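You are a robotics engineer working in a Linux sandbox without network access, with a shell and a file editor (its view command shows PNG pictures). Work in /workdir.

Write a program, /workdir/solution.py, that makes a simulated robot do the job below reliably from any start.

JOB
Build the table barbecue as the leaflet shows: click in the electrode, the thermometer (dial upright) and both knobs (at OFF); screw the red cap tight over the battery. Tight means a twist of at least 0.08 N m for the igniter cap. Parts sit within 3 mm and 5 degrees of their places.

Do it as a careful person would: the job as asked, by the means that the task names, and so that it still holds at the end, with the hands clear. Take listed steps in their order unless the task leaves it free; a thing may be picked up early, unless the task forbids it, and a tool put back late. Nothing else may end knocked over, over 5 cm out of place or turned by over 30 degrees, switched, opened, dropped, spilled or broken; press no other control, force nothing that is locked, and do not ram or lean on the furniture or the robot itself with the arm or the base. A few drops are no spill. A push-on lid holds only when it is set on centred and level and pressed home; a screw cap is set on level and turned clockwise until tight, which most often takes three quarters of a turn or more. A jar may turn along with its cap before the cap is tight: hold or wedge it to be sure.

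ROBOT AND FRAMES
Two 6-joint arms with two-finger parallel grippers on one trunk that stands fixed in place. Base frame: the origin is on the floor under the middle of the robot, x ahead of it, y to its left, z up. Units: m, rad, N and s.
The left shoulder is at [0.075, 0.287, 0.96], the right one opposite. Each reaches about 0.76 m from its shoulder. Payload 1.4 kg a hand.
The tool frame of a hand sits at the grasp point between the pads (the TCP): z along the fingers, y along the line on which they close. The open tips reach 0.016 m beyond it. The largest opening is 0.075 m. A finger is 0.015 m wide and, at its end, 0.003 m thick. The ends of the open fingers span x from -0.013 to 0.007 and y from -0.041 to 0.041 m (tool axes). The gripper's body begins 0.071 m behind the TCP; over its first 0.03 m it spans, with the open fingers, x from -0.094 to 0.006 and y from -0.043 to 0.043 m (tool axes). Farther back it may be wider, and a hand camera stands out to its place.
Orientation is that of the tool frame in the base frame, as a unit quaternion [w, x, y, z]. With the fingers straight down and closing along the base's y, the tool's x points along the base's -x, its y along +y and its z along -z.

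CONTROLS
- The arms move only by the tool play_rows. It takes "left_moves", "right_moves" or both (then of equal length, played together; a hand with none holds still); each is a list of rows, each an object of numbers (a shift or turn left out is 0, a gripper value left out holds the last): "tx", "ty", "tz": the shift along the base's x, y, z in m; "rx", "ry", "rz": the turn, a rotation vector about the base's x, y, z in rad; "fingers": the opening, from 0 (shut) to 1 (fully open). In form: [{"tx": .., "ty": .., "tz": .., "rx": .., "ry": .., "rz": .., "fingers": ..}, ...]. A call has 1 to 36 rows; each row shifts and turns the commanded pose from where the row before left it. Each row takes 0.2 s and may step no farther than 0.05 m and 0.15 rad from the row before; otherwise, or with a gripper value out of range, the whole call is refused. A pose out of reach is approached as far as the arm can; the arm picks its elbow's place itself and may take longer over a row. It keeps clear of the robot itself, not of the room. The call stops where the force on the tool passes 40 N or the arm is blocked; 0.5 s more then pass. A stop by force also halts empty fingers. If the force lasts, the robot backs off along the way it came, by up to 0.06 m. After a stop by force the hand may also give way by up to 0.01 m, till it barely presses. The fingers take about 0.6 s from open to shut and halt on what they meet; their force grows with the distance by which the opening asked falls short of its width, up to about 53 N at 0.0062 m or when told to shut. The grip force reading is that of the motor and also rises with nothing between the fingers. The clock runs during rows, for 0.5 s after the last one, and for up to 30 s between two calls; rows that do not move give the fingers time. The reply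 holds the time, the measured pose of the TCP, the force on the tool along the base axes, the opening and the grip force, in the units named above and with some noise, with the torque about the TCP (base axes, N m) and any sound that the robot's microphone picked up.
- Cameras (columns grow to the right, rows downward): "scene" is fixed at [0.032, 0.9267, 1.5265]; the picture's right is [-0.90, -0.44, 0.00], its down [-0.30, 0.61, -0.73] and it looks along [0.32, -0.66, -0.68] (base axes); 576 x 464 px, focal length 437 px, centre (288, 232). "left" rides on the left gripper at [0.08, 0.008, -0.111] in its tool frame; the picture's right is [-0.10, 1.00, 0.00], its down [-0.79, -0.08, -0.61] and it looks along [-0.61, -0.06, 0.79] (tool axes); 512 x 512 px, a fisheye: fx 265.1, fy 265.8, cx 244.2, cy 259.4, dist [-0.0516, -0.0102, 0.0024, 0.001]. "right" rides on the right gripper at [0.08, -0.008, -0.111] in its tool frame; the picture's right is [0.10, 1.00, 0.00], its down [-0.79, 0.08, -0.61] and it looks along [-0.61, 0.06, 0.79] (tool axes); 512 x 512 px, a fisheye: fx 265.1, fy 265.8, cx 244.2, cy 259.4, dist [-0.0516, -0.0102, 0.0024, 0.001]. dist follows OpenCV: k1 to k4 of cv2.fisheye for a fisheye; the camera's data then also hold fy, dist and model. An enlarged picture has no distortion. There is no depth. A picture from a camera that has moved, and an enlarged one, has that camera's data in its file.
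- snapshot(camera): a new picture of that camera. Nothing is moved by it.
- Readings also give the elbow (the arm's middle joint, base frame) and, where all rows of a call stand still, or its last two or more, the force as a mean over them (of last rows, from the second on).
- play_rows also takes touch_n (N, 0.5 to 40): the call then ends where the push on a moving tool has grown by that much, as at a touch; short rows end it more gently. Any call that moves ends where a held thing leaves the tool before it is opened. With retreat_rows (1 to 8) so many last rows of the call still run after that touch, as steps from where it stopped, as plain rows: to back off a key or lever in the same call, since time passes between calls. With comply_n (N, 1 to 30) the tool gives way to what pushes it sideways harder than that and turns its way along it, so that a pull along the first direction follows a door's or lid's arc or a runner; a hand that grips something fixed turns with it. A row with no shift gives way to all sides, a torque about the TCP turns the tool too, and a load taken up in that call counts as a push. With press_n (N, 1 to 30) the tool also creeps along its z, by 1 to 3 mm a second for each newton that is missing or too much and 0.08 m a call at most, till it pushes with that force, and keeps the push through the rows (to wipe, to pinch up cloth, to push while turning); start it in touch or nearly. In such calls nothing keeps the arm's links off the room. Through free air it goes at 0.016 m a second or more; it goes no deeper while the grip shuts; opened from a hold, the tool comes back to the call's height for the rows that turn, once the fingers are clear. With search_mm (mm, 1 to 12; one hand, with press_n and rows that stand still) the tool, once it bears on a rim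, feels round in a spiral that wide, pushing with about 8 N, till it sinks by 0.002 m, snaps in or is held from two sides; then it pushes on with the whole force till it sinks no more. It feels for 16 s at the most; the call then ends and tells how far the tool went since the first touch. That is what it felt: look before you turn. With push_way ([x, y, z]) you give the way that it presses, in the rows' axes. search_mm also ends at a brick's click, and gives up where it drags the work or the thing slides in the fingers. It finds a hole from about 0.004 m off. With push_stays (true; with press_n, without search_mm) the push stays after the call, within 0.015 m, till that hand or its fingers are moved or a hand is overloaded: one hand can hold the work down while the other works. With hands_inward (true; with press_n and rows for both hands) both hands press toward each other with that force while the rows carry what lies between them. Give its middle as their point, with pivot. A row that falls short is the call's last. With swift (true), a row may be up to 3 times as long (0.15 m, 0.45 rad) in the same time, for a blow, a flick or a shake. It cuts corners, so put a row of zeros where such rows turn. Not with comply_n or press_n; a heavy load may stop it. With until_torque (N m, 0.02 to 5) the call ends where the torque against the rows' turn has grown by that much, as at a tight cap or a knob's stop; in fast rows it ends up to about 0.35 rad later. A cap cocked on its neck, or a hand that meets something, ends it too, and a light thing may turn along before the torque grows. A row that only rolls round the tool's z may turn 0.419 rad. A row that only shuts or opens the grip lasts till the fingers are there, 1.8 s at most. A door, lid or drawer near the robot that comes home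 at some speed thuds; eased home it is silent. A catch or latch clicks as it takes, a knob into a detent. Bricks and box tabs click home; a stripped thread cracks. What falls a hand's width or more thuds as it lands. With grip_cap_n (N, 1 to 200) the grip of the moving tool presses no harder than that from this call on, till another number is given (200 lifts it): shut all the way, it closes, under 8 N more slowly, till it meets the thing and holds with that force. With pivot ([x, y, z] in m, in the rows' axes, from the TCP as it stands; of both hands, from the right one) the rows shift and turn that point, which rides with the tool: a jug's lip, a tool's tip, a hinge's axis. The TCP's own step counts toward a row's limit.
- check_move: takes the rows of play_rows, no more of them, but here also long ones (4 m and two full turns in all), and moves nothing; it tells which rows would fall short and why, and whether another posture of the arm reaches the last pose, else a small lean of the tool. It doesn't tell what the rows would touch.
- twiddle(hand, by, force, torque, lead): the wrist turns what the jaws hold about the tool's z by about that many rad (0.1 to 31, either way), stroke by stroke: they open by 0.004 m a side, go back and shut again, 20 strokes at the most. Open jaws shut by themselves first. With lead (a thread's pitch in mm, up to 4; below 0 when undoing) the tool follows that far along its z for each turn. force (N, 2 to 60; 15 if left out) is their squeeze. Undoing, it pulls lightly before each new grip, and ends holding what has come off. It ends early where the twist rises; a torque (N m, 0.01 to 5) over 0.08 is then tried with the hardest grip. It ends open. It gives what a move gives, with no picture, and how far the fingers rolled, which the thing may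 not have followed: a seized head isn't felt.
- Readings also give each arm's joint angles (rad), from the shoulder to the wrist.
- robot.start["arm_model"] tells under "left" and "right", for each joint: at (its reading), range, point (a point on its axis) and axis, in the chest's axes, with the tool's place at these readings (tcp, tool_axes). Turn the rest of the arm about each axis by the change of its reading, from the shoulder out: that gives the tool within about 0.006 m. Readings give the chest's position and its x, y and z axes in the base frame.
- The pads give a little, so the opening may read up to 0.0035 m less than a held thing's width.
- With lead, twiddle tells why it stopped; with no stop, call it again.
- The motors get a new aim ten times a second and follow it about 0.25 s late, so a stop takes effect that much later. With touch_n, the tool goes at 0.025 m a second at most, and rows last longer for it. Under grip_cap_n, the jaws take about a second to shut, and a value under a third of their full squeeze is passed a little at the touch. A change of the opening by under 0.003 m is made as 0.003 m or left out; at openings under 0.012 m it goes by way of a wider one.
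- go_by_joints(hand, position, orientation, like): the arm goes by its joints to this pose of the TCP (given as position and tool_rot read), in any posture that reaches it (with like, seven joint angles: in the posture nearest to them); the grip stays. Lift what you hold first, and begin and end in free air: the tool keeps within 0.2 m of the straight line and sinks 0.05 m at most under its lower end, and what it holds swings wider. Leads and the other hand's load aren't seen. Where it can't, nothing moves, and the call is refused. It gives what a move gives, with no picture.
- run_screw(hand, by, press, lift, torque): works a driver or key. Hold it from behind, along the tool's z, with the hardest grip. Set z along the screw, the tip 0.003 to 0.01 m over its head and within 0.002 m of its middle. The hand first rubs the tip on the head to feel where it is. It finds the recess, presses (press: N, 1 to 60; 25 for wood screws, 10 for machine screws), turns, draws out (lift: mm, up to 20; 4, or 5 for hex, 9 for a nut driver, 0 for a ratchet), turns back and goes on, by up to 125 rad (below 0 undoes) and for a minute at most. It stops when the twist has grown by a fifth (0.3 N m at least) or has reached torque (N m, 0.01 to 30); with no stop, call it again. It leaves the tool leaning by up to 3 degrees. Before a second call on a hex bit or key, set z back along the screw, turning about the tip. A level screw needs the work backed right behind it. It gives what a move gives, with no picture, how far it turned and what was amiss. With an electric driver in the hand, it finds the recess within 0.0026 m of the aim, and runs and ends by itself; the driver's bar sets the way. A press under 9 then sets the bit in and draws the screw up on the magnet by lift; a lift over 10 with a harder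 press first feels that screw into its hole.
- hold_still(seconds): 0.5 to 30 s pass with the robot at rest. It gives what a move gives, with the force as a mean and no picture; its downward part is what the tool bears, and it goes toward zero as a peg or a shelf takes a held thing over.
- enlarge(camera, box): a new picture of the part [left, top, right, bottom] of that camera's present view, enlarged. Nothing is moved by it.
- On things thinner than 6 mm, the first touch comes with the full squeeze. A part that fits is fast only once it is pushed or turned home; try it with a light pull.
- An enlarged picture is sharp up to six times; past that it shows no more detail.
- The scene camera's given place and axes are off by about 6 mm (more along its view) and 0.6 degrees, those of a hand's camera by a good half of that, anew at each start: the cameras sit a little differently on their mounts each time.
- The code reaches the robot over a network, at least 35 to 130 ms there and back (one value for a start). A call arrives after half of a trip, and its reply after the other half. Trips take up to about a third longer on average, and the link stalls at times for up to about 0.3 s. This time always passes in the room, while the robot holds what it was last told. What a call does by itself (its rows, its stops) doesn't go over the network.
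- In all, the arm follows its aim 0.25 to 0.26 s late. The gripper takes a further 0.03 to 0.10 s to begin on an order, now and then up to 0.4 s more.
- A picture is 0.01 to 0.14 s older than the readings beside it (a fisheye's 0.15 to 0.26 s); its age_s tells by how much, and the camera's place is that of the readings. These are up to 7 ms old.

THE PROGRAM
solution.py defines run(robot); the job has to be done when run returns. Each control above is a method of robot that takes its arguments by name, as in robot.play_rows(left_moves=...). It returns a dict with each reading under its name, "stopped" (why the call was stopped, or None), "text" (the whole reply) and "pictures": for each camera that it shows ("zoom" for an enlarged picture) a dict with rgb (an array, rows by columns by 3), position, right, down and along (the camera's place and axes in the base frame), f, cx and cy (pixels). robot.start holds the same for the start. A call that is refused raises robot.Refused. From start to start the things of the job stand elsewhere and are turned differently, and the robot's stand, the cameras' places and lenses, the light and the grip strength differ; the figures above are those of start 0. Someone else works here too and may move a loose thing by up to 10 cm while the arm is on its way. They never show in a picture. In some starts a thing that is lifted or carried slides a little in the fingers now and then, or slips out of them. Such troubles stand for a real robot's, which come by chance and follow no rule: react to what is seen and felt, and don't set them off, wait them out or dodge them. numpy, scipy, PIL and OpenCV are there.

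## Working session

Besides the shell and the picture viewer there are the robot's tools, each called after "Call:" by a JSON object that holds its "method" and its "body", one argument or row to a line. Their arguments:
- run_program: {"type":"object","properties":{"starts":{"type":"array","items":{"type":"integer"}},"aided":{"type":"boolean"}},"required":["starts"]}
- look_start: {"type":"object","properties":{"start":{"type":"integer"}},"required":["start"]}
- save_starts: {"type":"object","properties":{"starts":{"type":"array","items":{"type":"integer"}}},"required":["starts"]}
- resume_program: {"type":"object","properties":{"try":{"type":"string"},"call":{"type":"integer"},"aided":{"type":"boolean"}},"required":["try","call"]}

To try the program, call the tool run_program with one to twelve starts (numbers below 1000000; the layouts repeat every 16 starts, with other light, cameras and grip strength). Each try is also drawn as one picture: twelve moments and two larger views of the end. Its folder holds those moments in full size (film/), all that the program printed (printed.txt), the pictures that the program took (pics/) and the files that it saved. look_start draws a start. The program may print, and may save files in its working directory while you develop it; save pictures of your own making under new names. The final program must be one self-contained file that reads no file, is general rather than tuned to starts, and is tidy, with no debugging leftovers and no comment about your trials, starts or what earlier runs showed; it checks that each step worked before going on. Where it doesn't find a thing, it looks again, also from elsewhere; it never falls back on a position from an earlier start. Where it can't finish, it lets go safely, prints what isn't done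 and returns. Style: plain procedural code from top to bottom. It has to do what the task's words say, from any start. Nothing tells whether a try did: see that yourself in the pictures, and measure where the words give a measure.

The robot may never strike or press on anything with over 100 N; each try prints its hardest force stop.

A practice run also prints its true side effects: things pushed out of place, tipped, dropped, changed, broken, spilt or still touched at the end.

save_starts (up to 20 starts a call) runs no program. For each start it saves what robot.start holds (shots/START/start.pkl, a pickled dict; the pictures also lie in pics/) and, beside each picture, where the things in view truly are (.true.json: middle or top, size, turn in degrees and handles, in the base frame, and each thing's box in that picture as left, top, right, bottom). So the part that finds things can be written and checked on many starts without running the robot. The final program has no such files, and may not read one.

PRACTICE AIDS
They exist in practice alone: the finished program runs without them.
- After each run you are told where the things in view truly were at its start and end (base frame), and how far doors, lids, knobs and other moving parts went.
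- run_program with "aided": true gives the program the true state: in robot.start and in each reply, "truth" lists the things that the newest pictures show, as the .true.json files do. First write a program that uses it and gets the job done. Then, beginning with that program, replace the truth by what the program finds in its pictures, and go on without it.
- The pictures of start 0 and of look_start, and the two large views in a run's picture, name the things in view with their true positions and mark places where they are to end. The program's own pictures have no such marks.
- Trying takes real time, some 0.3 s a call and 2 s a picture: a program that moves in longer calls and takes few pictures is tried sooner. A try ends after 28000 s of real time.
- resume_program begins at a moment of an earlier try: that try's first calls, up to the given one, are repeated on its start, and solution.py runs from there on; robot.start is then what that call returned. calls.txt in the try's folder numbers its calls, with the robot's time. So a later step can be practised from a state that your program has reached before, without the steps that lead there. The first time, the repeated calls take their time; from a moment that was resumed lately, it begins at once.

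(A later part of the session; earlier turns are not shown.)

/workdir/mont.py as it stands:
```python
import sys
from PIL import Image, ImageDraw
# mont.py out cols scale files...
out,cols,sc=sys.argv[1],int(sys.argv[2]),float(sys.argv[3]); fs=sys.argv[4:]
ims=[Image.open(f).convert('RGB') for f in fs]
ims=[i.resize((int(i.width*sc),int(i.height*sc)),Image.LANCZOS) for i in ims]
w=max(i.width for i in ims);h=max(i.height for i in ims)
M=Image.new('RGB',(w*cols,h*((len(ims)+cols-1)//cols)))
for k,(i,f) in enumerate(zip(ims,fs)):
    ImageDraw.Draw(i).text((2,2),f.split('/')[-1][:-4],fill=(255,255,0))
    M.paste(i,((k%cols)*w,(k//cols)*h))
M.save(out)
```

Call:
{"method": "run_program", "body": {
  "starts": [0]
}}

```text
start 0: the program ran to its end; ended at 15 s after 25 calls; force stops 0; side effects: none; picture: runs/004_start0/film.png
truly, at the start (base frame, m): barbecue firebox middle [0.48, 0.206, 0.799], turned -94.0 degrees; foil grease cup middle [0.301, 0.087, 0.751], turned 5.0 degrees; burner tube middle [0.53, -0.197, 0.751], turned -92.0 degrees; burner tube middle [0.567, -0.254, 0.751], turned 107.0 degrees; flame tent middle [0.5, 0.009, 0.751], turned -85.0 degrees; flame tent middle [0.536, -0.068, 0.751], turned -87.0 degrees; flame tent middle [0.54, -0.139, 0.751], turned -90.0 degrees; half grate middle [0.363, 0.603, 0.747], turned -91.0 degrees; half grate middle [0.363, 0.453, 0.747], turned -90.0 degrees; igniter battery middle [0.724, -0.151, 0.765], turned -59.0 degrees; barbecue hood middle [0.61, 0.551, 0.793], turned -173.0 degrees; spark electrode middle [0.283, -0.042, 0.746], turned 0.0 degrees; burner knob middle [0.296, -0.149, 0.752], turned 119.0 degrees; burner knob middle [0.34, -0.254, 0.752], turned -6.0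 degrees; igniter cap middle [0.275, -0.263, 0.752], turned 27.0 degrees; hood thermometer middle [0.361, -0.165, 0.76], turned -97.0 degrees
truly, at the end (base frame, m): barbecue firebox middle [0.48, 0.206, 0.799], turned -94.0 degrees; foil grease cup middle [0.301, 0.087, 0.751], turned 5.0 degrees; burner tube middle [0.53, -0.197, 0.751], turned -92.0 degrees; burner tube middle [0.567, -0.254, 0.751], turned 107.0 degrees; flame tent middle [0.5, 0.009, 0.751], turned -85.0 degrees; flame tent middle [0.536, -0.068, 0.751], turned -87.0 degrees; flame tent middle [0.54, -0.139, 0.751], turned -90.0 degrees; half grate middle [0.363, 0.603, 0.747], turned -91.0 degrees; half grate middle [0.363, 0.453, 0.747], turned -90.0 degrees; igniter battery middle [0.724, -0.151, 0.765], turned -59.0 degrees; barbecue hood middle [0.61, 0.551, 0.793], turned -173.0 degrees; spark electrode middle [0.283, -0.042, 0.746], turned 0.0 degrees; burner knob middle [0.296, -0.149, 0.752], turned 119.0 degrees; burner knob middle [0.34, -0.254, 0.752], turned -6.0 degrees; igniter cap middle [0.275, -0.263, 0.752], turned 27.0 degrees; hood thermometer middle [0.361, -0.165, 0.76], turned -97.0 degrees
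ht_joint angles', 'right_elbow', "left joints allow a turn about the tool's z of", 'chest position', 'chest axes', 'pictures'] []
[0.3243, 0.0765, 1.0112] [0.007, 0.0, 1.0, 0.0] [-0.3, -0.2, 0.4] 4.3
[0.3249, 0.078, 1.0109] [0.006, 0.0, 1.0, 0.0] [1.3, -0.7, 1.7] 5.2
[0.3248, 0.0785, 1.0109] [0.005, 0.0, 1.0, 0.001] [2.6, -2.0, 0.8] 6.0
[0.325, 0.079, 1.0111] [0.006, 0.001, 1.0, 0.001] [2.2, -1.0, 0.8] 6.8
[0.3238, 0.0815, 1.0111] [0.004, 0.001, 1.0, 0.002] [2.7, -2.3, 0.7] 7.6
[0.3233, 0.0836, 1.0116] [0.004, 0.001, 1.0, 0.002] [1.9, -1.5, 1.4] 8.5
[0.3228, 0.0835, 1.0105] [0.003, 0.001, 1.0, 0.002] [2.2, -2.0, 0.6] 9.3
[0.3232, 0.0838, 1.0096] [0.003, 0.001, 1.0, 0.003] [3.2, -1.9, 1.8] 10.1
[0.3226, 0.0838, 1.0086] [0.003, 0.001, 1.0, 0.003] [2.4, -2.1, 2.0] 10.9
[0.323, 0.0841, 1.0076] [0.004, 0.001, 1.0, 0.002] [3.2, -1.6, 1.3] 11.7
[0.3227, 0.0839, 1.0067] [0.004, 0.001, 1.0, 0.002] [2.6, -1.4, 1.1] 12.6
[0.3226, 0.0841, 1.0049] [0.003, 0.001, 1.0, 0.002] [2.3, -2.7, 1.0] 13.4
left hand would fall short: row 1 (row 1: joint 4 at its end (1 is at the shoulder); short by 0.471 m and 0.0 rad; no clear posture reaches the last pose from here)
['stopped', 'text', 'left hand would fall short', 'pictures'] []
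time_s: 14.6
left_position: [0.3228, 0.0841, 1.0049]
left_tool_rot: [0.003, 0.001, 1.0, 0.002]
left_force: [1.4, -1.2, 1.1]
left_mean force: [1.63, -1.58, 0.76]
left_wrist_torque: [0.04, 0.01, 0.0]
left_finger_gap: 0.075
left_gripper_force: 0.0
left_joint angles: [0.616, 0.414, 0.0, 1.223, 1.503, 1.578, 0.614]
left_elbow: [0.1629, 0.227, 1.202]
right_position: [0.2786, -0.1821, 1.0136]
right_tool_rot: [-0.004, -0.005, 1.0, 0.001]
right_force: [0.1, -0.3, -0.2]
right_mean force: [-0.23, 0.0, -0.15]
right_wrist_torque: [-0.02, 0.05, -0.01]
right_finger_gap: 0.075
right_gripper_force: 0.1
right_joint angles: [0.421, 0.072, 0.0, 1.62, 1.456, 1.566, 0.408]
right_elbow: [0.095, -0.284, 1.223]
chest position: [0.0001, -0.0, 0.96]
chest axes: [[1.0, 0.0, 0.0], [0.0, 1.0, 0.0], [0.0, 0.0, 1.0]]
['stopped', 'text', 'time_s', 'left_position', 'left_tool_rot', 'left_force', 'left_mean force', 'left_wrist_torque', 'left_finger_gap', 'left_gripper_force', 'left_joint angles', 'left_elbow', 'right_position', 'right_tool_rot', 'right_force', 'right_mean force', 'right_wrist_torque', 'right_finger_gap', 'right_gripper_force', 'right_joint angles', 'right_elbow', 'chest position', 'chest axes', 'pictures'] []
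taken
['stopped', 'text', 'taken', 'pictures'] ['left']
None
```

```bash
cd /workdir; head -30 runs/004_start0/printed.txt | cut -c1-400; python3 mont.py v/a.png 4 0.85 runs/004_start0/pics/00[1-8]_zoom.png
```

```text
/workdir/runs/004_start0 3.13.15 (main, Aug  5 2026, 12:25:43) [GCC 15.3.0] 2 ['.link', 'solution.py', 'printed.txt', 'pics'] True
0.07741522789001465
time_s: 2.5
left_position: [0.3247, 0.0747, 1.0125]
left_tool_rot: [0.01, 0.0, 1.0, -0.002]
left_force: [-1.9, 1.7, -0.7]
left_wrist_torque: [0.02, -0.01, 0.05]
left_finger_gap: 0.075
left_gripper_force: 0.0
left_joint angles: [0.634, 0.436, 0.0, 1.155, 1.531, 1.578, 0.634]
left_elbow: [0.166, 0.2219, 1.1989]
left hand out of reach, approached as far as the arm can: row 4 (row 4: joint 4 at its end (1 is at the shoulder); short by 0.02 m and 0.0 rad)
right_position: [0.2785, -0.1822, 1.0135]
right_tool_rot: [-0.004, -0.005, 1.0, 0.001]
right_force: [-0.4, -0.1, -1.2]
right_wrist_torque: [0.01, 0.01, 0.0]
right_finger_gap: 0.075
right_gripper_force: 0.0
right_joint angles: [0.421, 0.07, 0.0, 1.621, 1.456, 1.566, 0.408]
right_elbow: [0.095, -0.284, 1.223]
left joints allow a turn about the tool's z of: [0.175, -1.396]
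chest position: [0.0001, -0.0, 0.96]
chest axes: [[1.0, 0.0, 0.0], [0.0, 1.0, 0.0], [0.0, 0.0, 1.0]]
['stopped', 'text', 'time_s', 'left_position', 'left_tool_rot', 'left_force', 'left_wrist_torque', 'left_finger_gap', 'left_gripper_force', 'left_joint angles', 'left_elbow', 'left hand out of reach, approached as far as the arm can', 'right_position', 'right_tool_rot', 'right_force', 'right_wrist_torque', 'right_finger_gap', 'right_gripper_force', 'right_joint angles', 'right_elbow', "left joints
time_s: 3.3
left_position: [0.3247, 0.0746, 1.0123]
left_tool_rot: [0.01, 0.0, 1.0, -0.002]
left_force: [-0.9, 0.4, -0.4]
left_mean force: [-0.68, 0.51, -0.1]
left_wrist_torque: [0.0, -0.02, 0.06]
```

View /workdir/v/a.png

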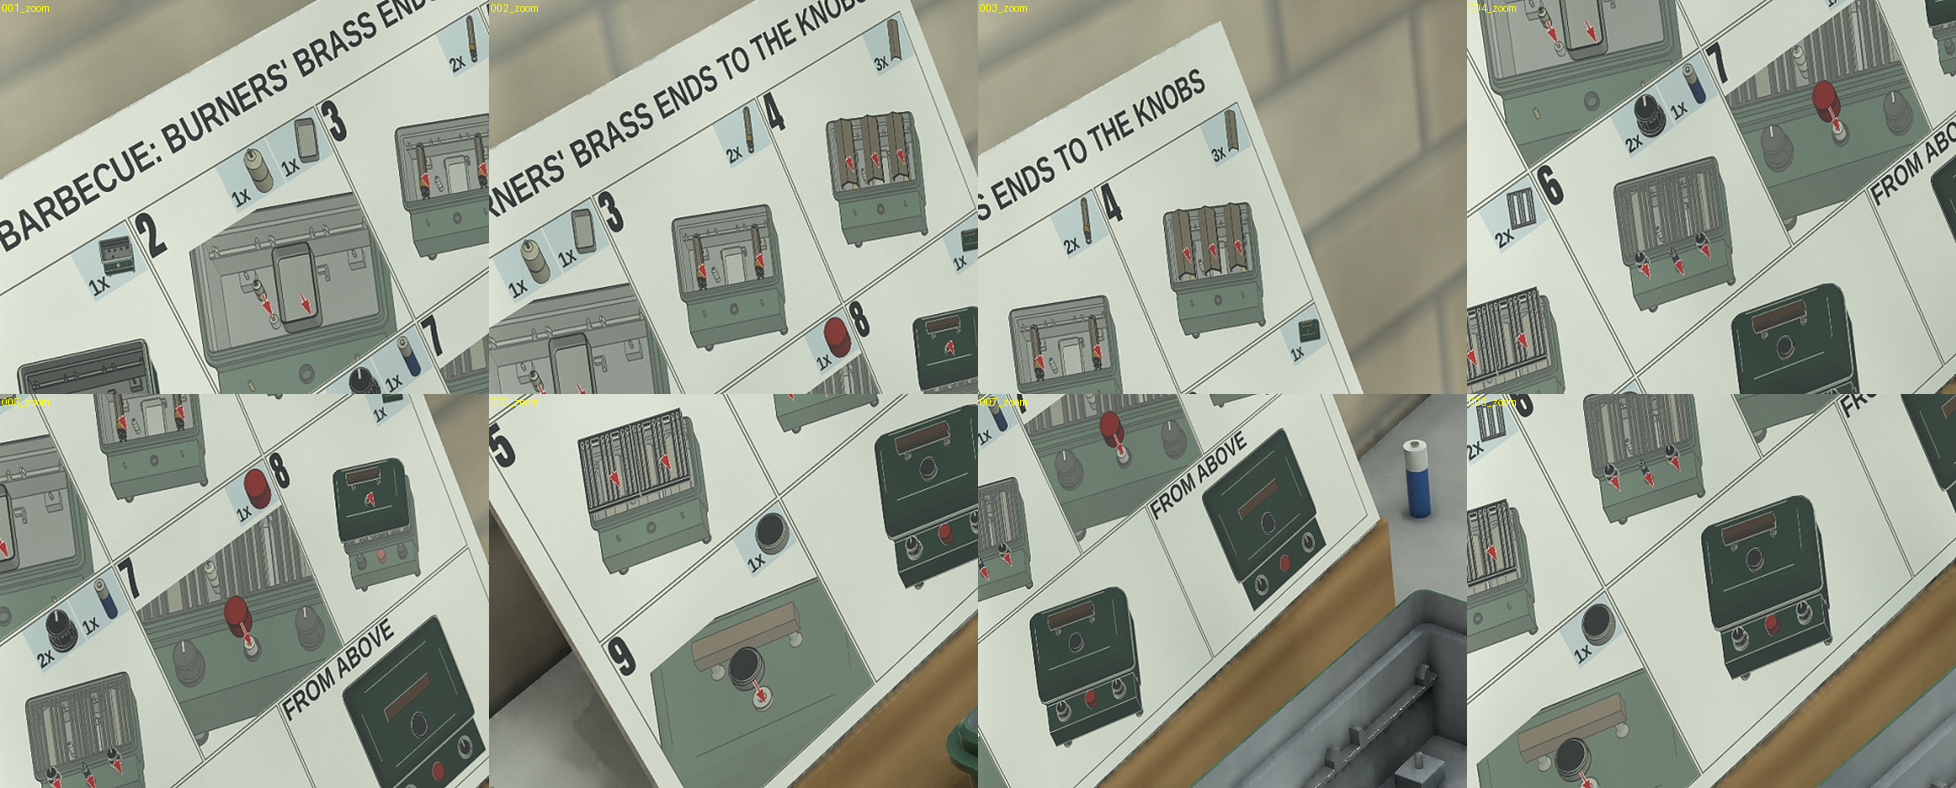

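```bash
cd /workdir; python3 -c "
import pickle,numpy as np
np.set_printoptions(precision=4,suppress=True)
from scipy.spatial.transform import Rotation as Ro
for s in (0,4,9):
  d=pickle.load(open(f'shots/{s}/start.pkl','rb'))
  for h in ('left','right'):
    m=d['arm_model'][h]
    P=np.array(m['point']);A=np.array(m['axis']);q=np.array(m['at']);T=np.array(m['tcp']);R=np.array(m['tool_axes'])
    # undo to zero config
    for j in range(6,-1,-1):
        if j==2: continue
        r=Ro.from_rotvec(-q[j]*A[j]/np.linalg.norm(A[j])).as_matrix()
        P[j+1:]=(P[j+1:]-P[j])@r.T+P[j];A[j+1:]=A[j+1:]@r.T;T=r@(T-P[j])+P[j];R=r@R
    if s==0: print(h,P,A,T,R,sep='\n')
    else: print(h,P[0],P[4],T, d['chest position'])
    c=d['pictures'][h];qq=d[h+'_tool_rot'];Rt=Ro.from_quat(qq,scalar_first=True).as_matrix()
    print('cam',Rt.T@(c['position']-d[h+'_position']),Rt.T@c['right'],Rt.T@c['along'],c['f'],c['fy'],c['cx'],c['cy'],c['dist'])
"

```

```text
left
[[ 0.06    0.3    -0.0409]
 [ 0.08    0.3     0.    ]
 [ 0.08    0.3     0.    ]
 [ 0.08    0.2999  0.264 ]
 [ 0.02    0.3     0.509 ]
 [-0.0195  0.3     0.5829]
 [ 0.02    0.2646  0.583 ]]
[[ 0.      0.     -1.    ]
 [ 0.0001  1.      0.    ]
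 [ 0.      0.      0.    ]
 [ 0.0001  1.      0.    ]
 [ 0.0001  1.      0.    ]
 [-1.      0.0002 -0.    ]
 [ 0.0002  1.     -0.0001]]
[0.064  0.1336 0.5829]
[[ 0.9998 -0.0001  0.0216]
 [ 0.0216 -0.     -0.9997]
 [ 0.      1.0001 -0.    ]]
cam [ 0.082   0.0068 -0.1115] [-0.0968  0.9953  0.0008] [-0.6105 -0.0601  0.7897] 265.1 265.8 244.2 259.4 [-0.0516 -0.0102  0.0024  0.001 ]
right
[[ 0.06   -0.3    -0.0409]
 [ 0.0801 -0.3     0.    ]
 [ 0.0801 -0.3     0.    ]
 [ 0.0801 -0.3     0.264 ]
 [ 0.02   -0.3     0.5089]
 [-0.0194 -0.3     0.583 ]
 [ 0.0201 -0.2648  0.583 ]]
[[ 0.      0.      1.    ]
 [-0.0001  1.      0.    ]
 [ 0.      0.      0.    ]
 [-0.0001  1.     -0.    ]
 [-0.0001  1.     -0.    ]
 [ 1.      0.     -0.0001]
 [-0.      1.      0.0001]]
[ 0.0641 -0.1338  0.583 ]
[[ 0.9999 -0.0001 -0.015 ]
 [ 0.015   0.0002  0.9999]
 [-0.0002 -1.      0.0002]]
cam [ 0.0802 -0.0086 -0.1108] [0.0992 0.995  0.0002] [-0.6102  0.0606  0.7901] 265.1 265.8 244.2 259.4 [-0.0516 -0.0102  0.0024  0.001 ]
left [ 0.06    0.3    -0.0409] [0.0201 0.3    0.509 ] [0.0641 0.1337 0.583 ] [0.0, -0.0003, 0.9602]
cam [ 0.0813  0.0065 -0.1114] [-0.097   0.9953 -0.0013] [-0.6084 -0.0583  0.7914] 265.1 265.8 244.2 259.4 [-0.0516 -0.0102  0.0024  0.001 ]
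right [ 0.06   -0.3    -0.0409] [ 0.02  -0.3    0.509] [ 0.0639 -0.1336  0.583 ] [0.0, -0.0003, 0.9602]
cam [ 0.0799 -0.0082 -0.1109] [ 0.0995  0.995  -0.001 ] [-0.6084  0.0617  0.7913] 265.1 265.8 244.2 259.4 [-0.0516 -0.0102  0.0024  0.001 ]
left [ 0.06    0.3    -0.0409] [0.0199 0.3    0.5091] [0.064  0.1337 0.5831] [0.0001, 0.0001, 0.9601]
cam [ 0.0817  0.0071 -0.1111] [-0.0975  0.9952 -0.0007] [-0.6098 -0.0592  0.7904] 265.1 265.8 244.2 259.4 [-0.0516 -0.0102  0.0024  0.001 ]
right [ 0.06   -0.3    -0.0409] [ 0.02  -0.3    0.509] [ 0.064  -0.1336  0.583 ] [0.0001, 0.0001, 0.9601]
cam [ 0.0806 -0.0086 -0.1106] [0.0986 0.9951 0.0002] [-0.6104  0.0603  0.7899] 265.1 265.8 244.2 259.4 [-0.0516 -0.0102  0.0024  0.001 ]
```

```bash
mkdir -p /workdir/dev; cd /workdir; cat > dev/k0.py <<'E'
import numpy as np, cv2, time, pickle
from scipy.spatial.transform import Rotation as Ro
SIDE={'left':-1.0,'right':1.0}
QLO=np.array([-2.58309,-1.53589,0.03491,-1.53589,0.03491,-2.05949]);QHI=np.array([3.01942,2.05949,3.05433,1.53589,3.10669,2.05949])
def rx(a): c,s=np.cos(a),np.sin(a); return np.array([[1,0,0],[0,c,-s],[0,s,c]])
def ry(a): c,s=np.cos(a),np.sin(a); return np.array([[c,0,s],[0,1,0],[-s,0,c]])
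def rz(a): c,s=np.cos(a),np.sin(a); return np.array([[c,-s,0],[s,c,0],[0,0,1]])
def pose(R=np.eye(3),p=(0,0,0)):
    T=np.eye(4);T[:3,:3]=R;T[:3,3]=p;return T
def inv(T): return pose(T[:3,:3].T,-T[:3,:3].T@T[:3,3])
def rv(R): return Ro.from_matrix(R).as_rotvec()
def rm(v): return Ro.from_rotvec(v).as_matrix()
TCP=np.array([0.044,0,0.1663])
def fk(h,q):
    s=SIDE[h];R1=rz(s*q[0]);phi=q[1]+q[2]+q[3]
    w=np.array([0.02,0,0])+ry(q[1])@[0,0,0.264]+ry(q[1]+q[2])@[-0.06,0,0.245]+ry(phi)@[0,0,0.074]
    R=R1@ry(phi)@rx(s*q[4])@ry(q[5])@np.array([[1,0,0],[0,0,s],[0,-s,0]])
    return pose(R,np.array([0.06,-0.3*s,0.96])+R1@w+R@TCP)
def wrap(a): return (a+np.pi)%(2*np.pi)-np.pi
def ik(h,T):
    s=SIDE[h];R=T[:3,:3];w=T[:3,3]-R@TCP-[0.06,-0.3*s,0.96]
    a=np.arctan2(w[1],w[0]);M=rz(-a)@R;z=M[:,2]
    q5=np.arccos(np.clip(s*z[1],-1,1));phi=np.arctan2(z[0],z[2])%(2*np.pi)
    N=(ry(phi)@rx(s*q5)).T@M;q6=np.arctan2(-N[2,0],N[0,0])
    r=np.hypot(w[0],w[1])-0.02-0.074*np.sin(phi);u=w[2]-0.074*np.cos(phi)
    l1,l2,b=0.264,np.hypot(0.06,0.245),np.arctan2(0.06,0.245)
    c=(r*r+u*u-l1*l1-l2*l2)/(2*l1*l2)
    if abs(c)>1: return None
    e=np.arccos(c);q2=np.arctan2(r,u)-np.arctan2(l2*np.sin(e),l1+l2*c);q3=e+b
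    return np.array([s*a,q2,q3,phi-q2-q3,q5,q6])
def margin(q): return -1 if q is None else min((q-QLO).min(),(QHI-q).min())
def down(yaw=0,lean=(0,0)):
    # lean: horizontal direction (scaled by angle) the fingers point toward
    return rm([lean[1],-lean[0],0])@rz(yaw)@np.diag([-1.,1,-1])
def rpose(r,h): return pose(Ro.from_quat(r[h+'_tool_rot'],scalar_first=True).as_matrix(),r[h+'_position'])
def rq(r,h): return np.delete(np.array(r[h+'_joint angles']),2)
def cpose(p): return pose(Ro.from_matrix(np.array([p['right'],p['down'],p['along']]).T).as_matrix(),p['position'])
def rows(Ts):
    out=[]
    for A,B in zip(Ts[:-1],Ts[1:]):
        d=B[:3,3]-A[:3,3];w=rv(B[:3,:3]@A[:3,:3].T);n=int(max(np.linalg.norm(d)/0.045,np.linalg.norm(w)/0.14))+1
        out+=[dict(zip(('tx','ty','tz','rx','ry','rz'),map(float,np.r_[d,w]/n))) for _ in range(n)]
    return out
class Bot:
    def __init__(s,robot): s.rb=robot;s.r=robot.start;s.log=[]
    def play(s,h,rw,**k):
        for i in range(0,len(rw),36): s.r=s.rb.play_rows(**{h+'_moves':rw[i:i+36]},**k)
        if s.r['stopped']: print('STOP',s.r['stopped'])
        return s.r
    def T(s,h): return rpose(s.r,h)
    def goj(s,h,T):
        q0=rq(s.r,h);q1=ik(h,T);assert margin(q1)>0,q1
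        n=int(max(np.abs(q1-q0).max()/0.1,1))+1
        s.play(h,rows([fk(h,q0+(q1-q0)*t) for t in np.linspace(0,1,n+1)]))
    def go(s,h,T,**k): return s.play(h,rows([s.T(h),T]),**k)
    def snap(s,h,box=None):
        r=s.rb.snapshot(camera=h) if box is None else s.rb.enlarge(camera=h,box=[int(b) for b in box])
        p=list(r['pictures'].values())[0]
        s.log.append(dict(h=h,box=box,pic=p,r={k:v for k,v in s.r.items() if k!='pictures'},truth=r.get('truth')));return p
    def save(s): pickle.dump(s.log,open('log.pkl','wb'))
CAM={'left':pose(Ro.from_matrix(np.array([[-.0968,.9953,0],[-.786,-.077,-.613],[-.61,-.06,.79]]).T).as_matrix(),[.08,.008,-.111]),
     'right':pose(Ro.from_matrix(np.array([[.0968,.9953,0],[-.786,.077,-.613],[-.61,.06,.79]]).T).as_matrix(),[.08,-.008,-.111])}
def view(h,pt,dist,yaw,lean,ang=0.25):
    R=down(yaw,lean);d=R@np.array([-np.sin(ang),0,np.cos(ang)])
    return pose(R,np.array(pt)-dist*d-R@CAM[h][:3,3])
def proj(p,P):
    C=cpose(p);X=(np.atleast_2d(P)-C[:3,3])@C[:3,:3]
    if 'dist' not in p: return X[:,:2]/X[:,2:]*p['f']+[p['cx'],p['cy']]
    r=np.hypot(X[:,0],X[:,1])+1e-12;t=np.arctan2(r,X[:,2]);k=p['dist'];d=t*(1+t*t*(k[0]+t*t*(k[1]+t*t*(k[2]+t*t*k[3]))))
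    return X[:,:2]*(d/r)[:,None]*[p['f'],p['fy']]+[p['cx'],p['cy']]
E
cat > solution.py <<'E'
import sys; sys.path.insert(0,'/workdir/dev')
from k0 import *
def run(robot):
    b=Bot(robot);t0=time.time()
    th={t['name']:t for t in robot.start['truth']}
    c=np.array(th['barbecue firebox']['centre'])
    h='left'
    for dx,dy,dist,yaw,lean in [(0.03,0,0.30,0,(0.3,0)),(0.03,0,0.28,0,(0.05,0)),(0.03,0,0.30,1.2,(0.2,0)),(0.03,0,0.30,-1.4,(0.2,0)),(0.0,0,0.3,0,(0.6,0.)),(0.0,0,0.3,-1.9,(0.1,0.))]:
        T=view(h,c+[dx,dy,0],dist,yaw,lean)
        if margin(ik(h,T))<0: print('no',ik(h,T));continue
        b.goj(h,T);b.go(h,T);p=b.snap(h);print(time.time()-t0,b.r['time_s'])
        u=proj(p,c)[0]
        b.snap(h,[u[0]-140,max(0,u[1]-140),u[0]+140,max(0,u[1]-140)+280]);print(time.time()-t0)
    b.save()
E
```

```text
(no output)
```

Call:
{"method": "run_program", "body": {
  "starts": [1,4,14],
  "aided": true
}}

```text
start 1: the program ran to its end; ended at 24 s after 20 calls; force stops 0; side effects: none; picture: runs/005_start1/film.png
truly, at the start (base frame, m): barbecue firebox middle [0.518, 0.252, 0.799], turned -90.0 degrees; foil grease cup middle [0.35, 0.306, 0.751], turned -2.0 degrees; burner tube middle [0.662, -0.166, 0.751], turned -89.0 degrees; burner tube middle [0.608, -0.218, 0.751], turned -92.0 degrees; flame tent middle [0.605, 0.061, 0.751], turned -90.0 degrees; flame tent middle [0.59, -0.013, 0.751], turned -90.0 degrees; flame tent middle [0.681, -0.086, 0.751], turned -98.0 degrees; half grate middle [0.389, 0.636, 0.747], turned 86.0 degrees; half grate middle [0.402, 0.477, 0.747], turned -93.0 degrees; igniter battery middle [0.361, 0.118, 0.765], turned 11.0 degrees; barbecue hood middle [0.67, 0.606, 0.793],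 turned -165.0 degrees; spark electrode middle [0.49, 0.082, 0.746], turned 27.0 degrees; burner knob middle [0.4, 0.067, 0.752], turned -44.0 degrees; burner knob middle [0.334, 0.051, 0.752], turned 163.0 degrees; igniter cap middle [0.38, -0.214, 0.752], turned 77.0 degrees; hood thermometer middle [0.439, 0.018, 0.758], turned -106.0 degrees
truly, at the end (base frame, m): barbecue firebox middle [0.518, 0.252, 0.799], turned -90.0 degrees; foil grease cup middle [0.35, 0.306, 0.751], turned -2.0 degrees; burner tube middle [0.662, -0.166, 0.751], turned -89.0 degrees; burner tube middle [0.608, -0.218, 0.751], turned -92.0 degrees; flame tent middle [0.605, 0.061, 0.751], turned -90.0 degrees; flame tent middle [0.59, -0.013, 0.751], turned -90.0 degrees; flame tent middle [0.681, -0.086, 0.751], turned -98.0 degrees; half grate middle [0.389, 0.636, 0.747], turned 86.0 degrees; half grate middle [0.402, 0.477, 0.747], turned -93.0 degrees; igniter battery middle [0.361, 0.118, 0.765], turned 11.0 degrees; barbecue hood middle [0.67, 0.606, 0.793], turned -165.0 degrees; burner knob middle [0.4, 0.067, 0.752], turned -44.0 degrees; burner knob middle [0.334, 0.051, 0.752], turned 163.0 degrees; igniter cap middle [0.38, -0.214, 0.752], turned 77.0 degrees; hood thermometer middle [0.439, 0.018, 0.758], turned -106.0 degrees; leaflet middle [0.775, 0.253, 0.975], turned -90.0 degrees
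1.8365504741668701 3.0
2.400434970855713
no None
5.637883186340332 7.0
6.334908485412598
10.327845335006714 13.9
11.151103496551514
13.474944591522217 18.6
14.171517610549927
17.17574906349182 24.1
17.922401666641235

start 4: the program ran to its end; ended at 23 s after 20 calls; force stops 0; side effects: none; picture: runs/005_start4/film.png
truly, at the start (base frame, m): barbecue firebox middle [0.51, 0.221, 0.799], turned 3.0 degrees; foil grease cup middle [0.358, 0.039, 0.751], turned -85.0 degrees; burner tube middle [0.574, -0.21, 0.751], turned -92.0 degrees; burner tube middle [0.64, -0.262, 0.751], turned 94.0 degrees; flame tent middle [0.564, 0.039, 0.751], turned -100.0 degrees; flame tent middle [0.613, -0.061, 0.751], turned -99.0 degrees; flame tent middle [0.603, -0.144, 0.751], turned -86.0 degrees; half grate middle [0.401, 0.6, 0.747], turned -91.0 degrees; half grate middle [0.394, 0.43, 0.747], turned -92.0 degrees; igniter battery middle [0.376, -0.08, 0.765], turned -99.0 degrees; barbecue hood middle [0.595, 0.513, 0.793], turned -90.0 degrees; spark electrode middle [0.388, -0.037, 0.746], turned -65.0 degrees; burner knob middle [0.32, -0.076, 0.752], turned -126.0 degrees; burner knob middle [0.362, -0.171, 0.752], turned -132.0 degrees; igniter cap middle [0.381, -0.251, 0.752], turned 160.0 degrees; hood thermometer middle [0.46, -0.148, 0.764], turned -92.0 degrees
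truly, at the end (base frame, m): barbecue firebox middle [0.51, 0.221, 0.799], turned 3.0 degrees; foil grease cup middle [0.358, 0.039, 0.751], turned -85.0 degrees; burner tube middle [0.574, -0.21, 0.751], turned -92.0 degrees; burner tube middle [0.64, -0.262, 0.751], turned 94.0 degrees; flame tent middle [0.564, 0.039, 0.751], turned -100.0 degrees; flame tent middle [0.613, -0.061, 0.751], turned -99.0 degrees; flame tent middle [0.603, -0.144, 0.751], turned -86.0 degrees; half grate middle [0.401, 0.6, 0.747], turned -91.0 degrees; half grate middle [0.394, 0.43, 0.747], turned -92.0 degrees; igniter battery middle [0.376, -0.08, 0.765], turned -99.0 degrees; barbecue hood middle [0.595, 0.513, 0.793], turned -90.0 degrees; spark electrode middle [0.388, -0.037, 0.746], turned -65.0 degrees; burner knob middle [0.32, -0.076, 0.752], turned -126.0 degrees; burner knob middle [0.362, -0.171, 0.752], turned -132.0 degrees; igniter cap middle [0.381, -0.251, 0.752], turned 160.0 degrees; hood thermometer middle [0.46, -0.148, 0.764], turned -92.0 degrees
2.044070243835449 3.4
2.7814109325408936
no None
6.1303160190582275 7.0
6.770242214202881
10.285907983779907 13.2
10.988120317459106
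13.203747749328613 17.4
13.82956314086914
17.093233823776245 22.6
17.99170207977295

start 14: the program ran to its end; ended at 23 s after 20 calls; force stops 0; side effects: none; picture: runs/005_start14/film.png
truly, at the start (base frame, m): barbecue firebox middle [0.479, 0.257, 0.799], turned -178.0 degrees; foil grease cup middle [0.344, 0.068, 0.751], turned -82.0 degrees; burner tube middle [0.531, -0.15, 0.751], turned -84.0 degrees; burner tube middle [0.554, -0.199, 0.751], turned 91.0 degrees; flame tent middle [0.519, 0.084, 0.751], turned -94.0 degrees; flame tent middle [0.564, 0.001, 0.751], turned -100.0 degrees; flame tent middle [0.565, -0.078, 0.751], turned -89.0 degrees; half grate middle [0.35, 0.635, 0.747], turned -96.0 degrees; half grate middle [0.355, 0.467, 0.747], turned -87.0 degrees; igniter battery middle [0.328, -0.196, 0.765], turned -67.0 degrees; barbecue hood middle [0.549, 0.562, 0.793], turned -88.0 degrees; spark electrode middle [0.455, 0.023, 0.746], turned -8.0 degrees; burner knob middle [0.289, -0.021, 0.752], turned 12.0 degrees; burner knob middle [0.331, -0.111, 0.752], turned -150.0 degrees; igniter cap middle [0.282, -0.179, 0.752], turned 103.0 degrees; hood thermometer middle [0.411, -0.129, 0.764], turned -84.0 degrees
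truly, at the end (base frame, m): barbecue firebox middle [0.479, 0.257, 0.799], turned -178.0 degrees; foil grease cup middle [0.344, 0.068, 0.751], turned -82.0 degrees; burner tube middle [0.531, -0.15, 0.751], turned -84.0 degrees; burner tube middle [0.554, -0.199, 0.751], turned 91.0 degrees; flame tent middle [0.519, 0.084, 0.751], turned -94.0 degrees; flame tent middle [0.564, 0.001, 0.751], turned -100.0 degrees; flame tent middle [0.565, -0.078, 0.751], turned -89.0 degrees; half grate middle [0.35, 0.635, 0.747], turned -96.0 degrees; half grate middle [0.355, 0.467, 0.747], turned -87.0 degrees; igniter battery middle [0.328, -0.196, 0.765], turned -67.0 degrees; barbecue hood middle [0.549, 0.562, 0.793], turned -88.0 degrees; spark electrode middle [0.455, 0.023, 0.746], turned -8.0 degrees; burner knob middle [0.289, -0.021, 0.752], turned 12.0 degrees; burner knob middle [0.331, -0.111, 0.752], turned -150.0 degrees; igniter cap middle [0.282, -0.179, 0.752], turned 103.0 degrees; hood thermometer middle [0.411, -0.129, 0.764], turned -84.0 degrees
2.0663280487060547 3.2
2.676220655441284
no None
5.764458179473877 7.0
6.49494481086731
10.418396949768066 13.3
11.051709651947021
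13.386072874069214 17.6
14.003377676010132
16.984106063842773 23.1
17.515984296798706
```

```bash
cd /workdir; ls runs/005_start4/pics/*.png | tr '\n' ' '; python3 mont.py v/a.png 3 1.1 runs/005_start4/pics/00[2468]_zoom.png runs/005_start14/pics/00[46]_zoom.png
```

```text
runs/005_start4/pics/000_left.png runs/005_start4/pics/000_right.png runs/005_start4/pics/000_scene.png runs/005_start4/pics/003_left.png runs/005_start4/pics/004_zoom.png runs/005_start4/pics/008_left.png runs/005_start4/pics/009_zoom.png runs/005_start4/pics/013_left.png runs/005_start4/pics/014_zoom.png runs/005_start4/pics/017_left.png runs/005_start4/pics/018_zoom.png runs/005_start4/pics/023_left.png runs/005_start4/pics/024_zoom.png 
```

View /workdir/v/a.png

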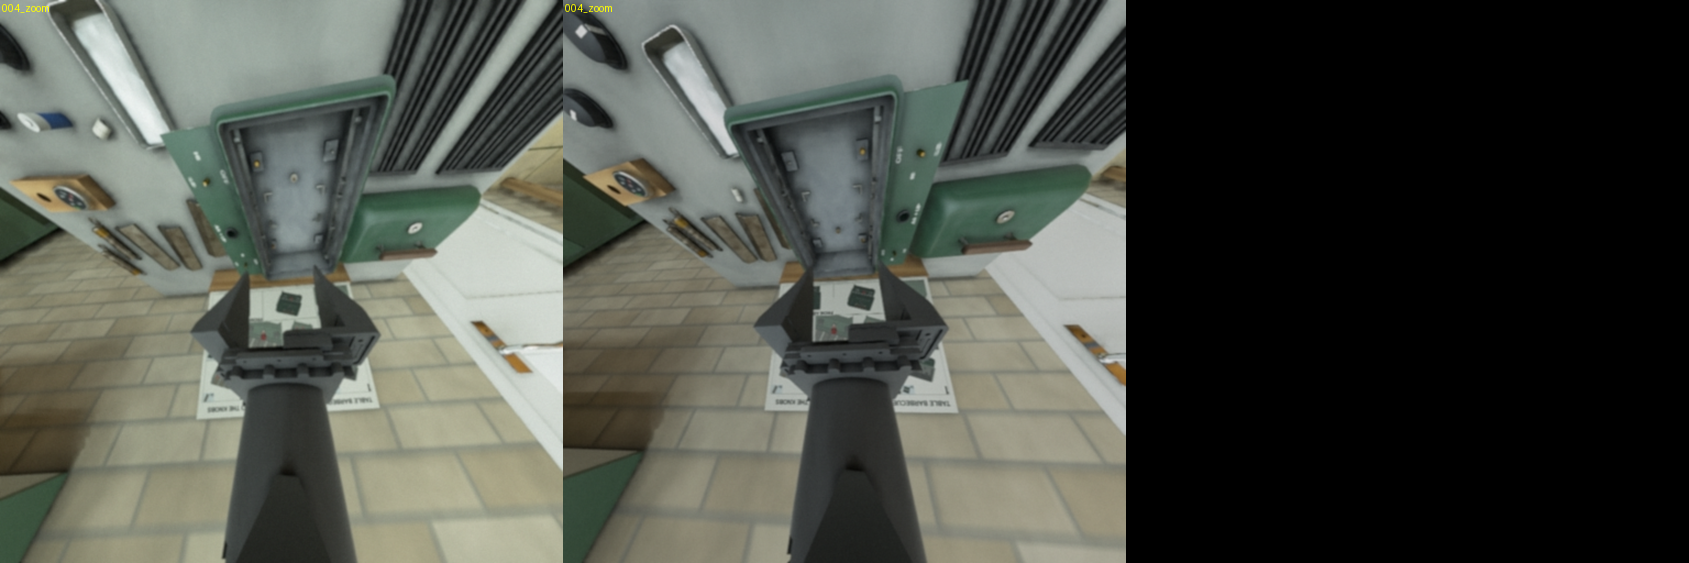

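```bash
cd /workdir; cat > solution.py <<'E'
import sys; sys.path.insert(0,'/workdir/dev')
from k0 import *
def run(robot):
    b=Bot(robot);t0=time.time()
    th={t['name']:t for t in robot.start['truth']}
    c=np.array(th['barbecue firebox']['centre'])
    h='left'
    for box in ([194,209,294,309],[206,206,306,306],[194,109,294,209],[194,59,294,159],[294,109,394,209],[234,249,254,269],[144,100,344,200],[144,100,344,300],[224,89,264,129]):
        p=b.snap(h,box);print(box,p['f'],p['cx'],p['cy'],np.round(np.array([0-p['cx'],0-p['cy'],512-p['cx'],512-p['cy']])/p['f'],3),p['rgb'].shape)
    for dx,dy,dist,yaw,lean in [(0.0,0,0.33,0,(0.3,0)),(0.0,0,0.33,0,(0.05,0)),(0.0,0,0.33,1.2,(0.15,0)),(0.0,0,0.33,-1.7,(0.1,0)),(0.0,0,0.33,-0.8,(0.1,0.2)),(0.0,0,0.33,0.8,(0.1,-0.3))]:
        T=view(h,c+[dx,dy,0],dist,yaw,lean,0.3)
        if margin(ik(h,T))<0: print('no',ik(h,T));continue
        b.goj(h,T);b.go(h,T);p=b.snap(h)
        u=proj(p,c)[0]
        for ox,oy in ((0,0),(-50,-30),(50,-30),(-50,30),(50,30)):
            w=95 if ox==0 else 45
            b.snap(h,[u[0]+ox-w,u[1]+oy-w,u[0]+ox+w,u[1]+oy+w])
    b.save()
E

```

```text
(no output)
```

Call:
{"method": "run_program", "body": {
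  "starts": [12],
  "aided": true
}}

```text
start 12: the program ran to its end; ended at 28 s after 57 calls; force stops 0; side effects: none; picture: runs/006_start12/film.png
truly, at the start (base frame, m): barbecue firebox middle [0.416, 0.261, 0.799], turned -95.0 degrees; foil grease cup middle [0.326, 0.051, 0.751], turned -98.0 degrees; burner tube middle [0.535, -0.154, 0.751], turned -97.0 degrees; burner tube middle [0.482, -0.213, 0.751], turned 86.0 degrees; flame tent middle [0.47, 0.067, 0.751], turned -86.0 degrees; flame tent middle [0.497, -0.021, 0.751], turned -88.0 degrees; flame tent middle [0.49, -0.089, 0.751], turned -90.0 degrees; half grate middle [0.286, 0.632, 0.747], turned -91.0 degrees; half grate middle [0.303, 0.483, 0.747], turned -90.0 degrees; igniter battery middle [0.689, -0.152, 0.765], turned 146.0 degrees; barbecue hood middle [0.495, 0.563, 0.793], turned -90.0 degrees; spark electrode middle [0.353, -0.019, 0.746], turned -79.0 degrees; burner knob middle [0.283, -0.062, 0.752], turned -57.0 degrees; burner knob middle [0.246, -0.144, 0.752], turned -138.0 degrees; igniter cap middle [0.253, 0.156, 0.752], turned 85.0 degrees; hood thermometer middle [0.338, -0.217, 0.758], turned -65.0 degrees
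truly, at the end (base frame, m): barbecue firebox middle [0.416, 0.261, 0.799], turned -95.0 degrees; foil grease cup middle [0.326, 0.051, 0.751], turned -98.0 degrees; burner tube middle [0.535, -0.154, 0.751], turned -97.0 degrees; burner tube middle [0.482, -0.213, 0.751], turned 86.0 degrees; flame tent middle [0.47, 0.067, 0.751], turned -86.0 degrees; flame tent middle [0.497, -0.021, 0.751], turned -88.0 degrees; flame tent middle [0.49, -0.089, 0.751], turned -90.0 degrees; half grate middle [0.286, 0.632, 0.747], turned -91.0 degrees; half grate middle [0.303, 0.483, 0.747], turned -90.0 degrees; igniter battery middle [0.689, -0.152, 0.765], turned 146.0 degrees; barbecue hood middle [0.495, 0.563, 0.793], turned -90.0 degrees; spark electrode middle [0.353, -0.019, 0.746], turned -79.0 degrees; burner knob middle [0.283, -0.062, 0.752], turned -57.0 degrees; burner knob middle [0.246, -0.144, 0.752], turned -138.0 degrees; igniter cap middle [0.253, 0.156, 0.752], turned 85.0 degrees; hood thermometer middle [0.338, -0.217, 0.758], turned -65.0 degrees
[194, 209, 294, 309] 1320.3 256.9 257.9 [-0.195 -0.195  0.193  0.192] (512, 512, 3)
[206, 206, 306, 306] 1313.3 193.9 274.0 [-0.148 -0.209  0.242  0.181] (512, 512, 3)
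[194, 109, 294, 209] 1090.5 256.7 721.3 [-0.235 -0.661  0.234 -0.192] (512, 512, 3)
[194, 59, 294, 159] 835.0 256.7 846.0 [-0.307 -1.013  0.306 -0.4  ] (512, 512, 3)
[294, 109, 394, 209] 877.5 -169.6 682.6 [ 0.193 -0.778  0.777 -0.194] (512, 512, 3)
[234, 249, 254, 269] 1910.0 257.3 258.8 [-0.135 -0.135  0.133  0.133] (512, 512, 3)
[144, 100, 344, 200] 536.9 256.4 520.6 [-0.478 -0.97   0.476 -0.016] (512, 512, 3)
[144, 100, 344, 300] 536.9 256.4 415.6 [-0.478 -0.774  0.476  0.18 ] (512, 512, 3)
[224, 89, 264, 129] 1910.0 257.8 1512.9 [-0.135 -0.792  0.133 -0.524] (512, 512, 3)
```

```bash
cd /workdir; cat > dev/show.py <<'E'
import sys,pickle,numpy as np
from PIL import Image,ImageDraw
# show.py run cols scale idx...
L=pickle.load(open(sys.argv[1]+'/log.pkl','rb'));cols=int(sys.argv[2]);sc=float(sys.argv[3]);idx=[int(a) for a in sys.argv[4:]]
w=int(512*sc);M=Image.new('RGB',(w*cols,w*((len(idx)+cols-1)//cols)))
for k,i in enumerate(idx):
    im=Image.fromarray(L[i]['pic']['rgb']).resize((w,w),Image.LANCZOS);ImageDraw.Draw(im).text((2,2),str(i),fill=(255,255,0));M.paste(im,((k%cols)*w,(k//cols)*w))
M.save('/workdir/v/a.png')
E
python3 dev/show.py runs/006_start12 3 1.1 9 10 16 22 28 34
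```

```text
(no output)
```

View /workdir/v/a.png

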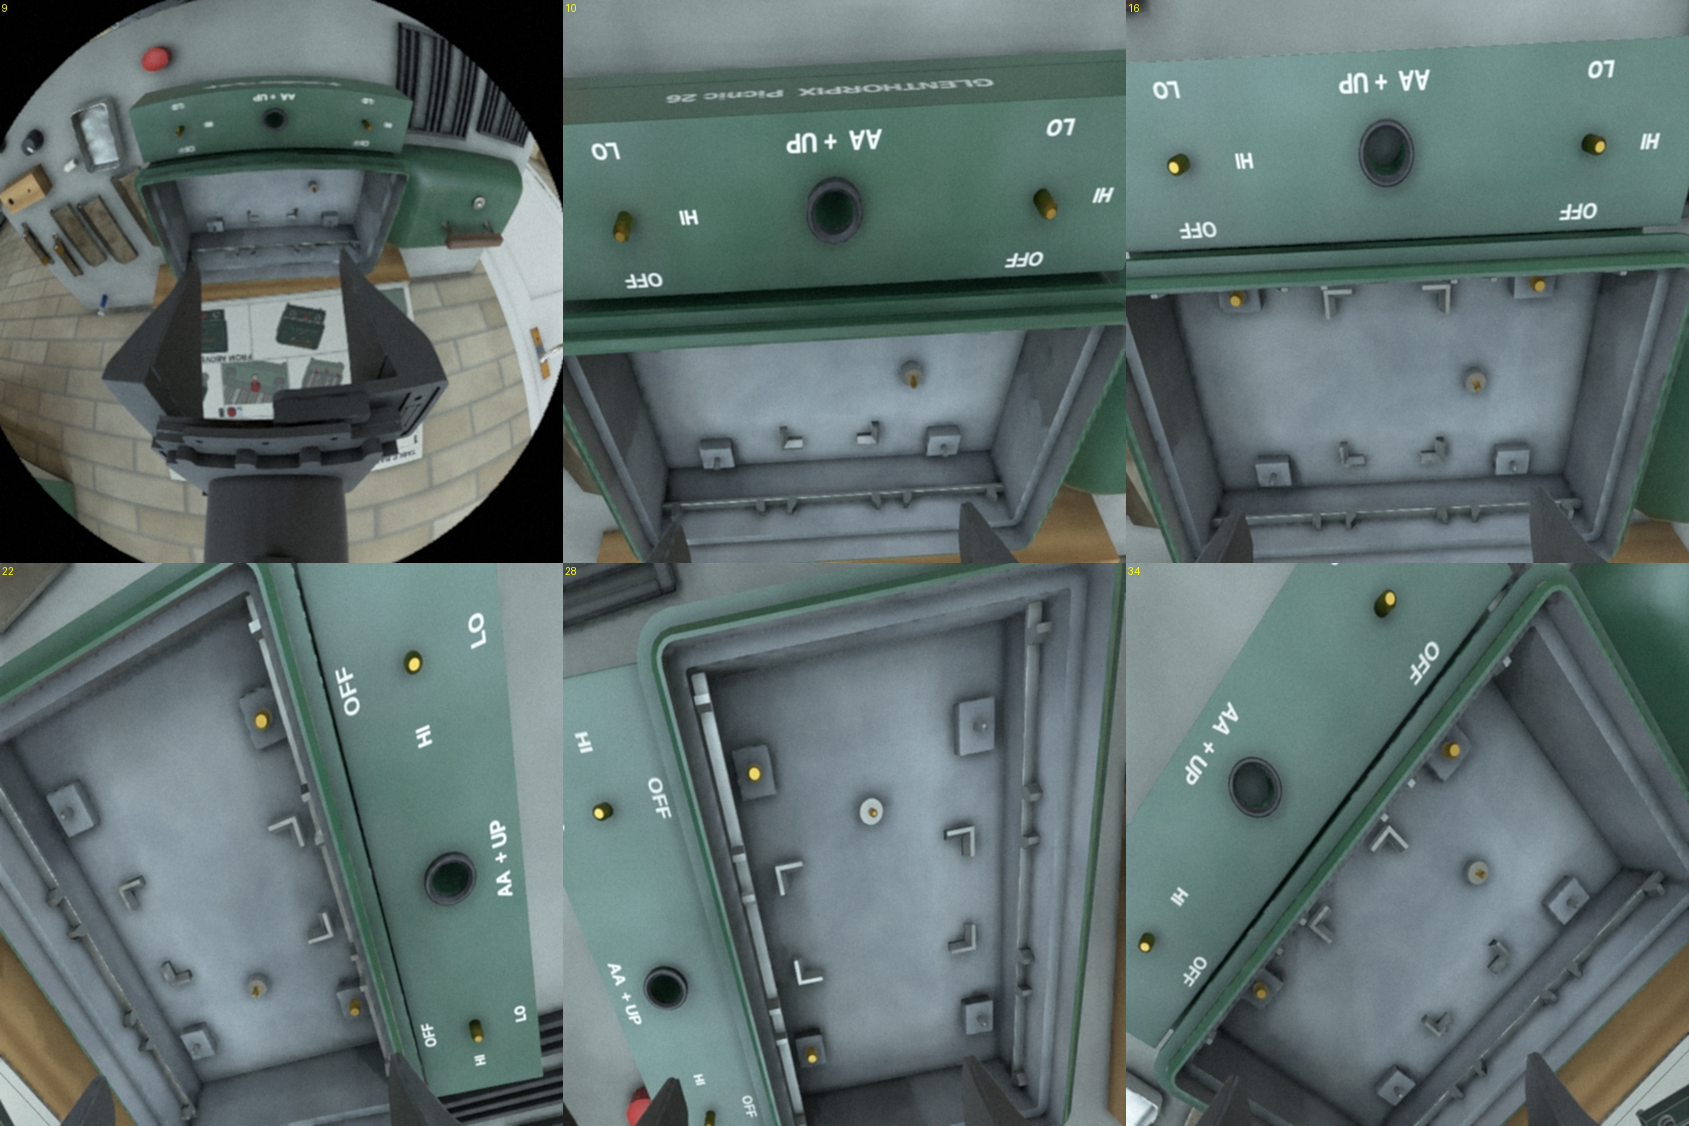

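```bash
cd /workdir; cat > dev/ba0.py <<'E'
import sys; sys.path.insert(0,'/workdir/dev')
from k0 import *
from scipy.optimize import least_squares
np.set_printoptions(precision=4,suppress=True)
L=pickle.load(open('runs/006_start12/log.pkl','rb'))
obs={28:((563,563),dict(bA=(754,773),bB=(812,1057),e=(873,812),rA=(982,725),rB=(985,1020),kA=(602,813),h=(666,988))),
16:((1126,0),dict(bA=(1539,286),bB=(1236,300),e=(1476,386),rA=(1514,468),rB=(1274,473),kA=(1599,147),kB=(1174,167),h=(1386,152))),
22:((0,563),dict(bB=(261,721),bA=(355,1010),e=(255,992),rB=(66,813),rA=(196,1049),kB=(414,664),kA=(477,1037),h=(450,879))),
34:((1126,563),dict(bA=(1454,750),bB=(1261,993),e=(1480,874),rA=(1573,903),rB=(1399,1089),kA=(1390,598),kB=(1146,943),h=(1254,787))),
10:((563,0),dict(kA=(1049,211),kB=(621,234),h=(834,211),e=(913,384),rA=(944,449),rB=(717,461)))}
F=pose(rz(np.radians(-95)),[0.416,0.261,0.74])
def pts(x): return dict(bA=[-x[0],x[1],x[2]],bB=[x[0],x[1],x[2]],rA=[-x[0],x[3],x[4]],rB=[x[0],x[3],x[4]],e=x[5:8],kA=[-x[8],x[9],x[10]],kB=[x[8],x[9],x[10]],h=[0,x[11],x[12]])
def cam(x,i,k):
    C=inv(F)@cpose(L[k]['pic']);d=x[13+6*i:19+6*i];return pose(rm(d[:3])@C[:3,:3],C[:3,3]+d[3:])
def res(x):
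    P=pts(x);o=[]
    for i,(k,(off,ob)) in enumerate(obs.items()):
        C=cam(x,i,k);p=L[k]['pic']
        for n,u in ob.items():
            X=(np.array(P[n])-C[:3,3])@C[:3,:3];o+=list(X[:2]/X[2]*p['f']+[p['cx'],p['cy']]-((np.array(u)-off)/1.1))
        d=x[13+6*i:19+6*i];o+=list(d[:3]/0.1)+list(d[3:]/0.015)
    return np.array(o)
x=np.r_[.07,-.03,.06,.08,.06,-.05,.03,.06,.08,-.09,.11,-.09,.1,np.zeros(30)]
s=least_squares(res,x);print(np.abs(s.fun).max(),{k:np.array(v) for k,v in pts(s.x).items()});d=s.x[13:].reshape(-1,6);print(np.c_[np.degrees(d[:,:3]),d[:,3:]])
pickle.dump({k:cam(s.x,i,k) for i,k in enumerate(obs)},open('dev/c0.pkl','wb'))
E
python3 dev/ba0.py;python3 dev/show.py runs/006_start12 4 0.95 29 30 31 32 23 24 25 26
```

```text
2.514687302750474 {'bA': array([-0.076 , -0.0303,  0.065 ]), 'bB': array([ 0.076 , -0.0303,  0.065 ]), 'rA': array([-0.076 ,  0.0784,  0.0576]), 'rB': array([0.076 , 0.0784, 0.0576]), 'e': array([-0.049 ,  0.0236,  0.0585]), 'kA': array([-0.0763, -0.091 ,  0.1187]), 'kB': array([ 0.0763, -0.091 ,  0.1187]), 'h': array([ 0.    , -0.0916,  0.1104])}
[[-0.886   1.6179 -0.774   0.0046  0.0044  0.0037]
 [ 0.7793  0.9874 -0.9912 -0.0043 -0.0026 -0.0023]
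 [ 0.0282  2.195  -1.2933  0.0019 -0.0044 -0.0053]
 [ 0.0539  1.2219 -1.1932  0.      0.0019  0.0022]
 [-0.0428  0.9879 -0.3884 -0.0006  0.0008  0.0016]]
```

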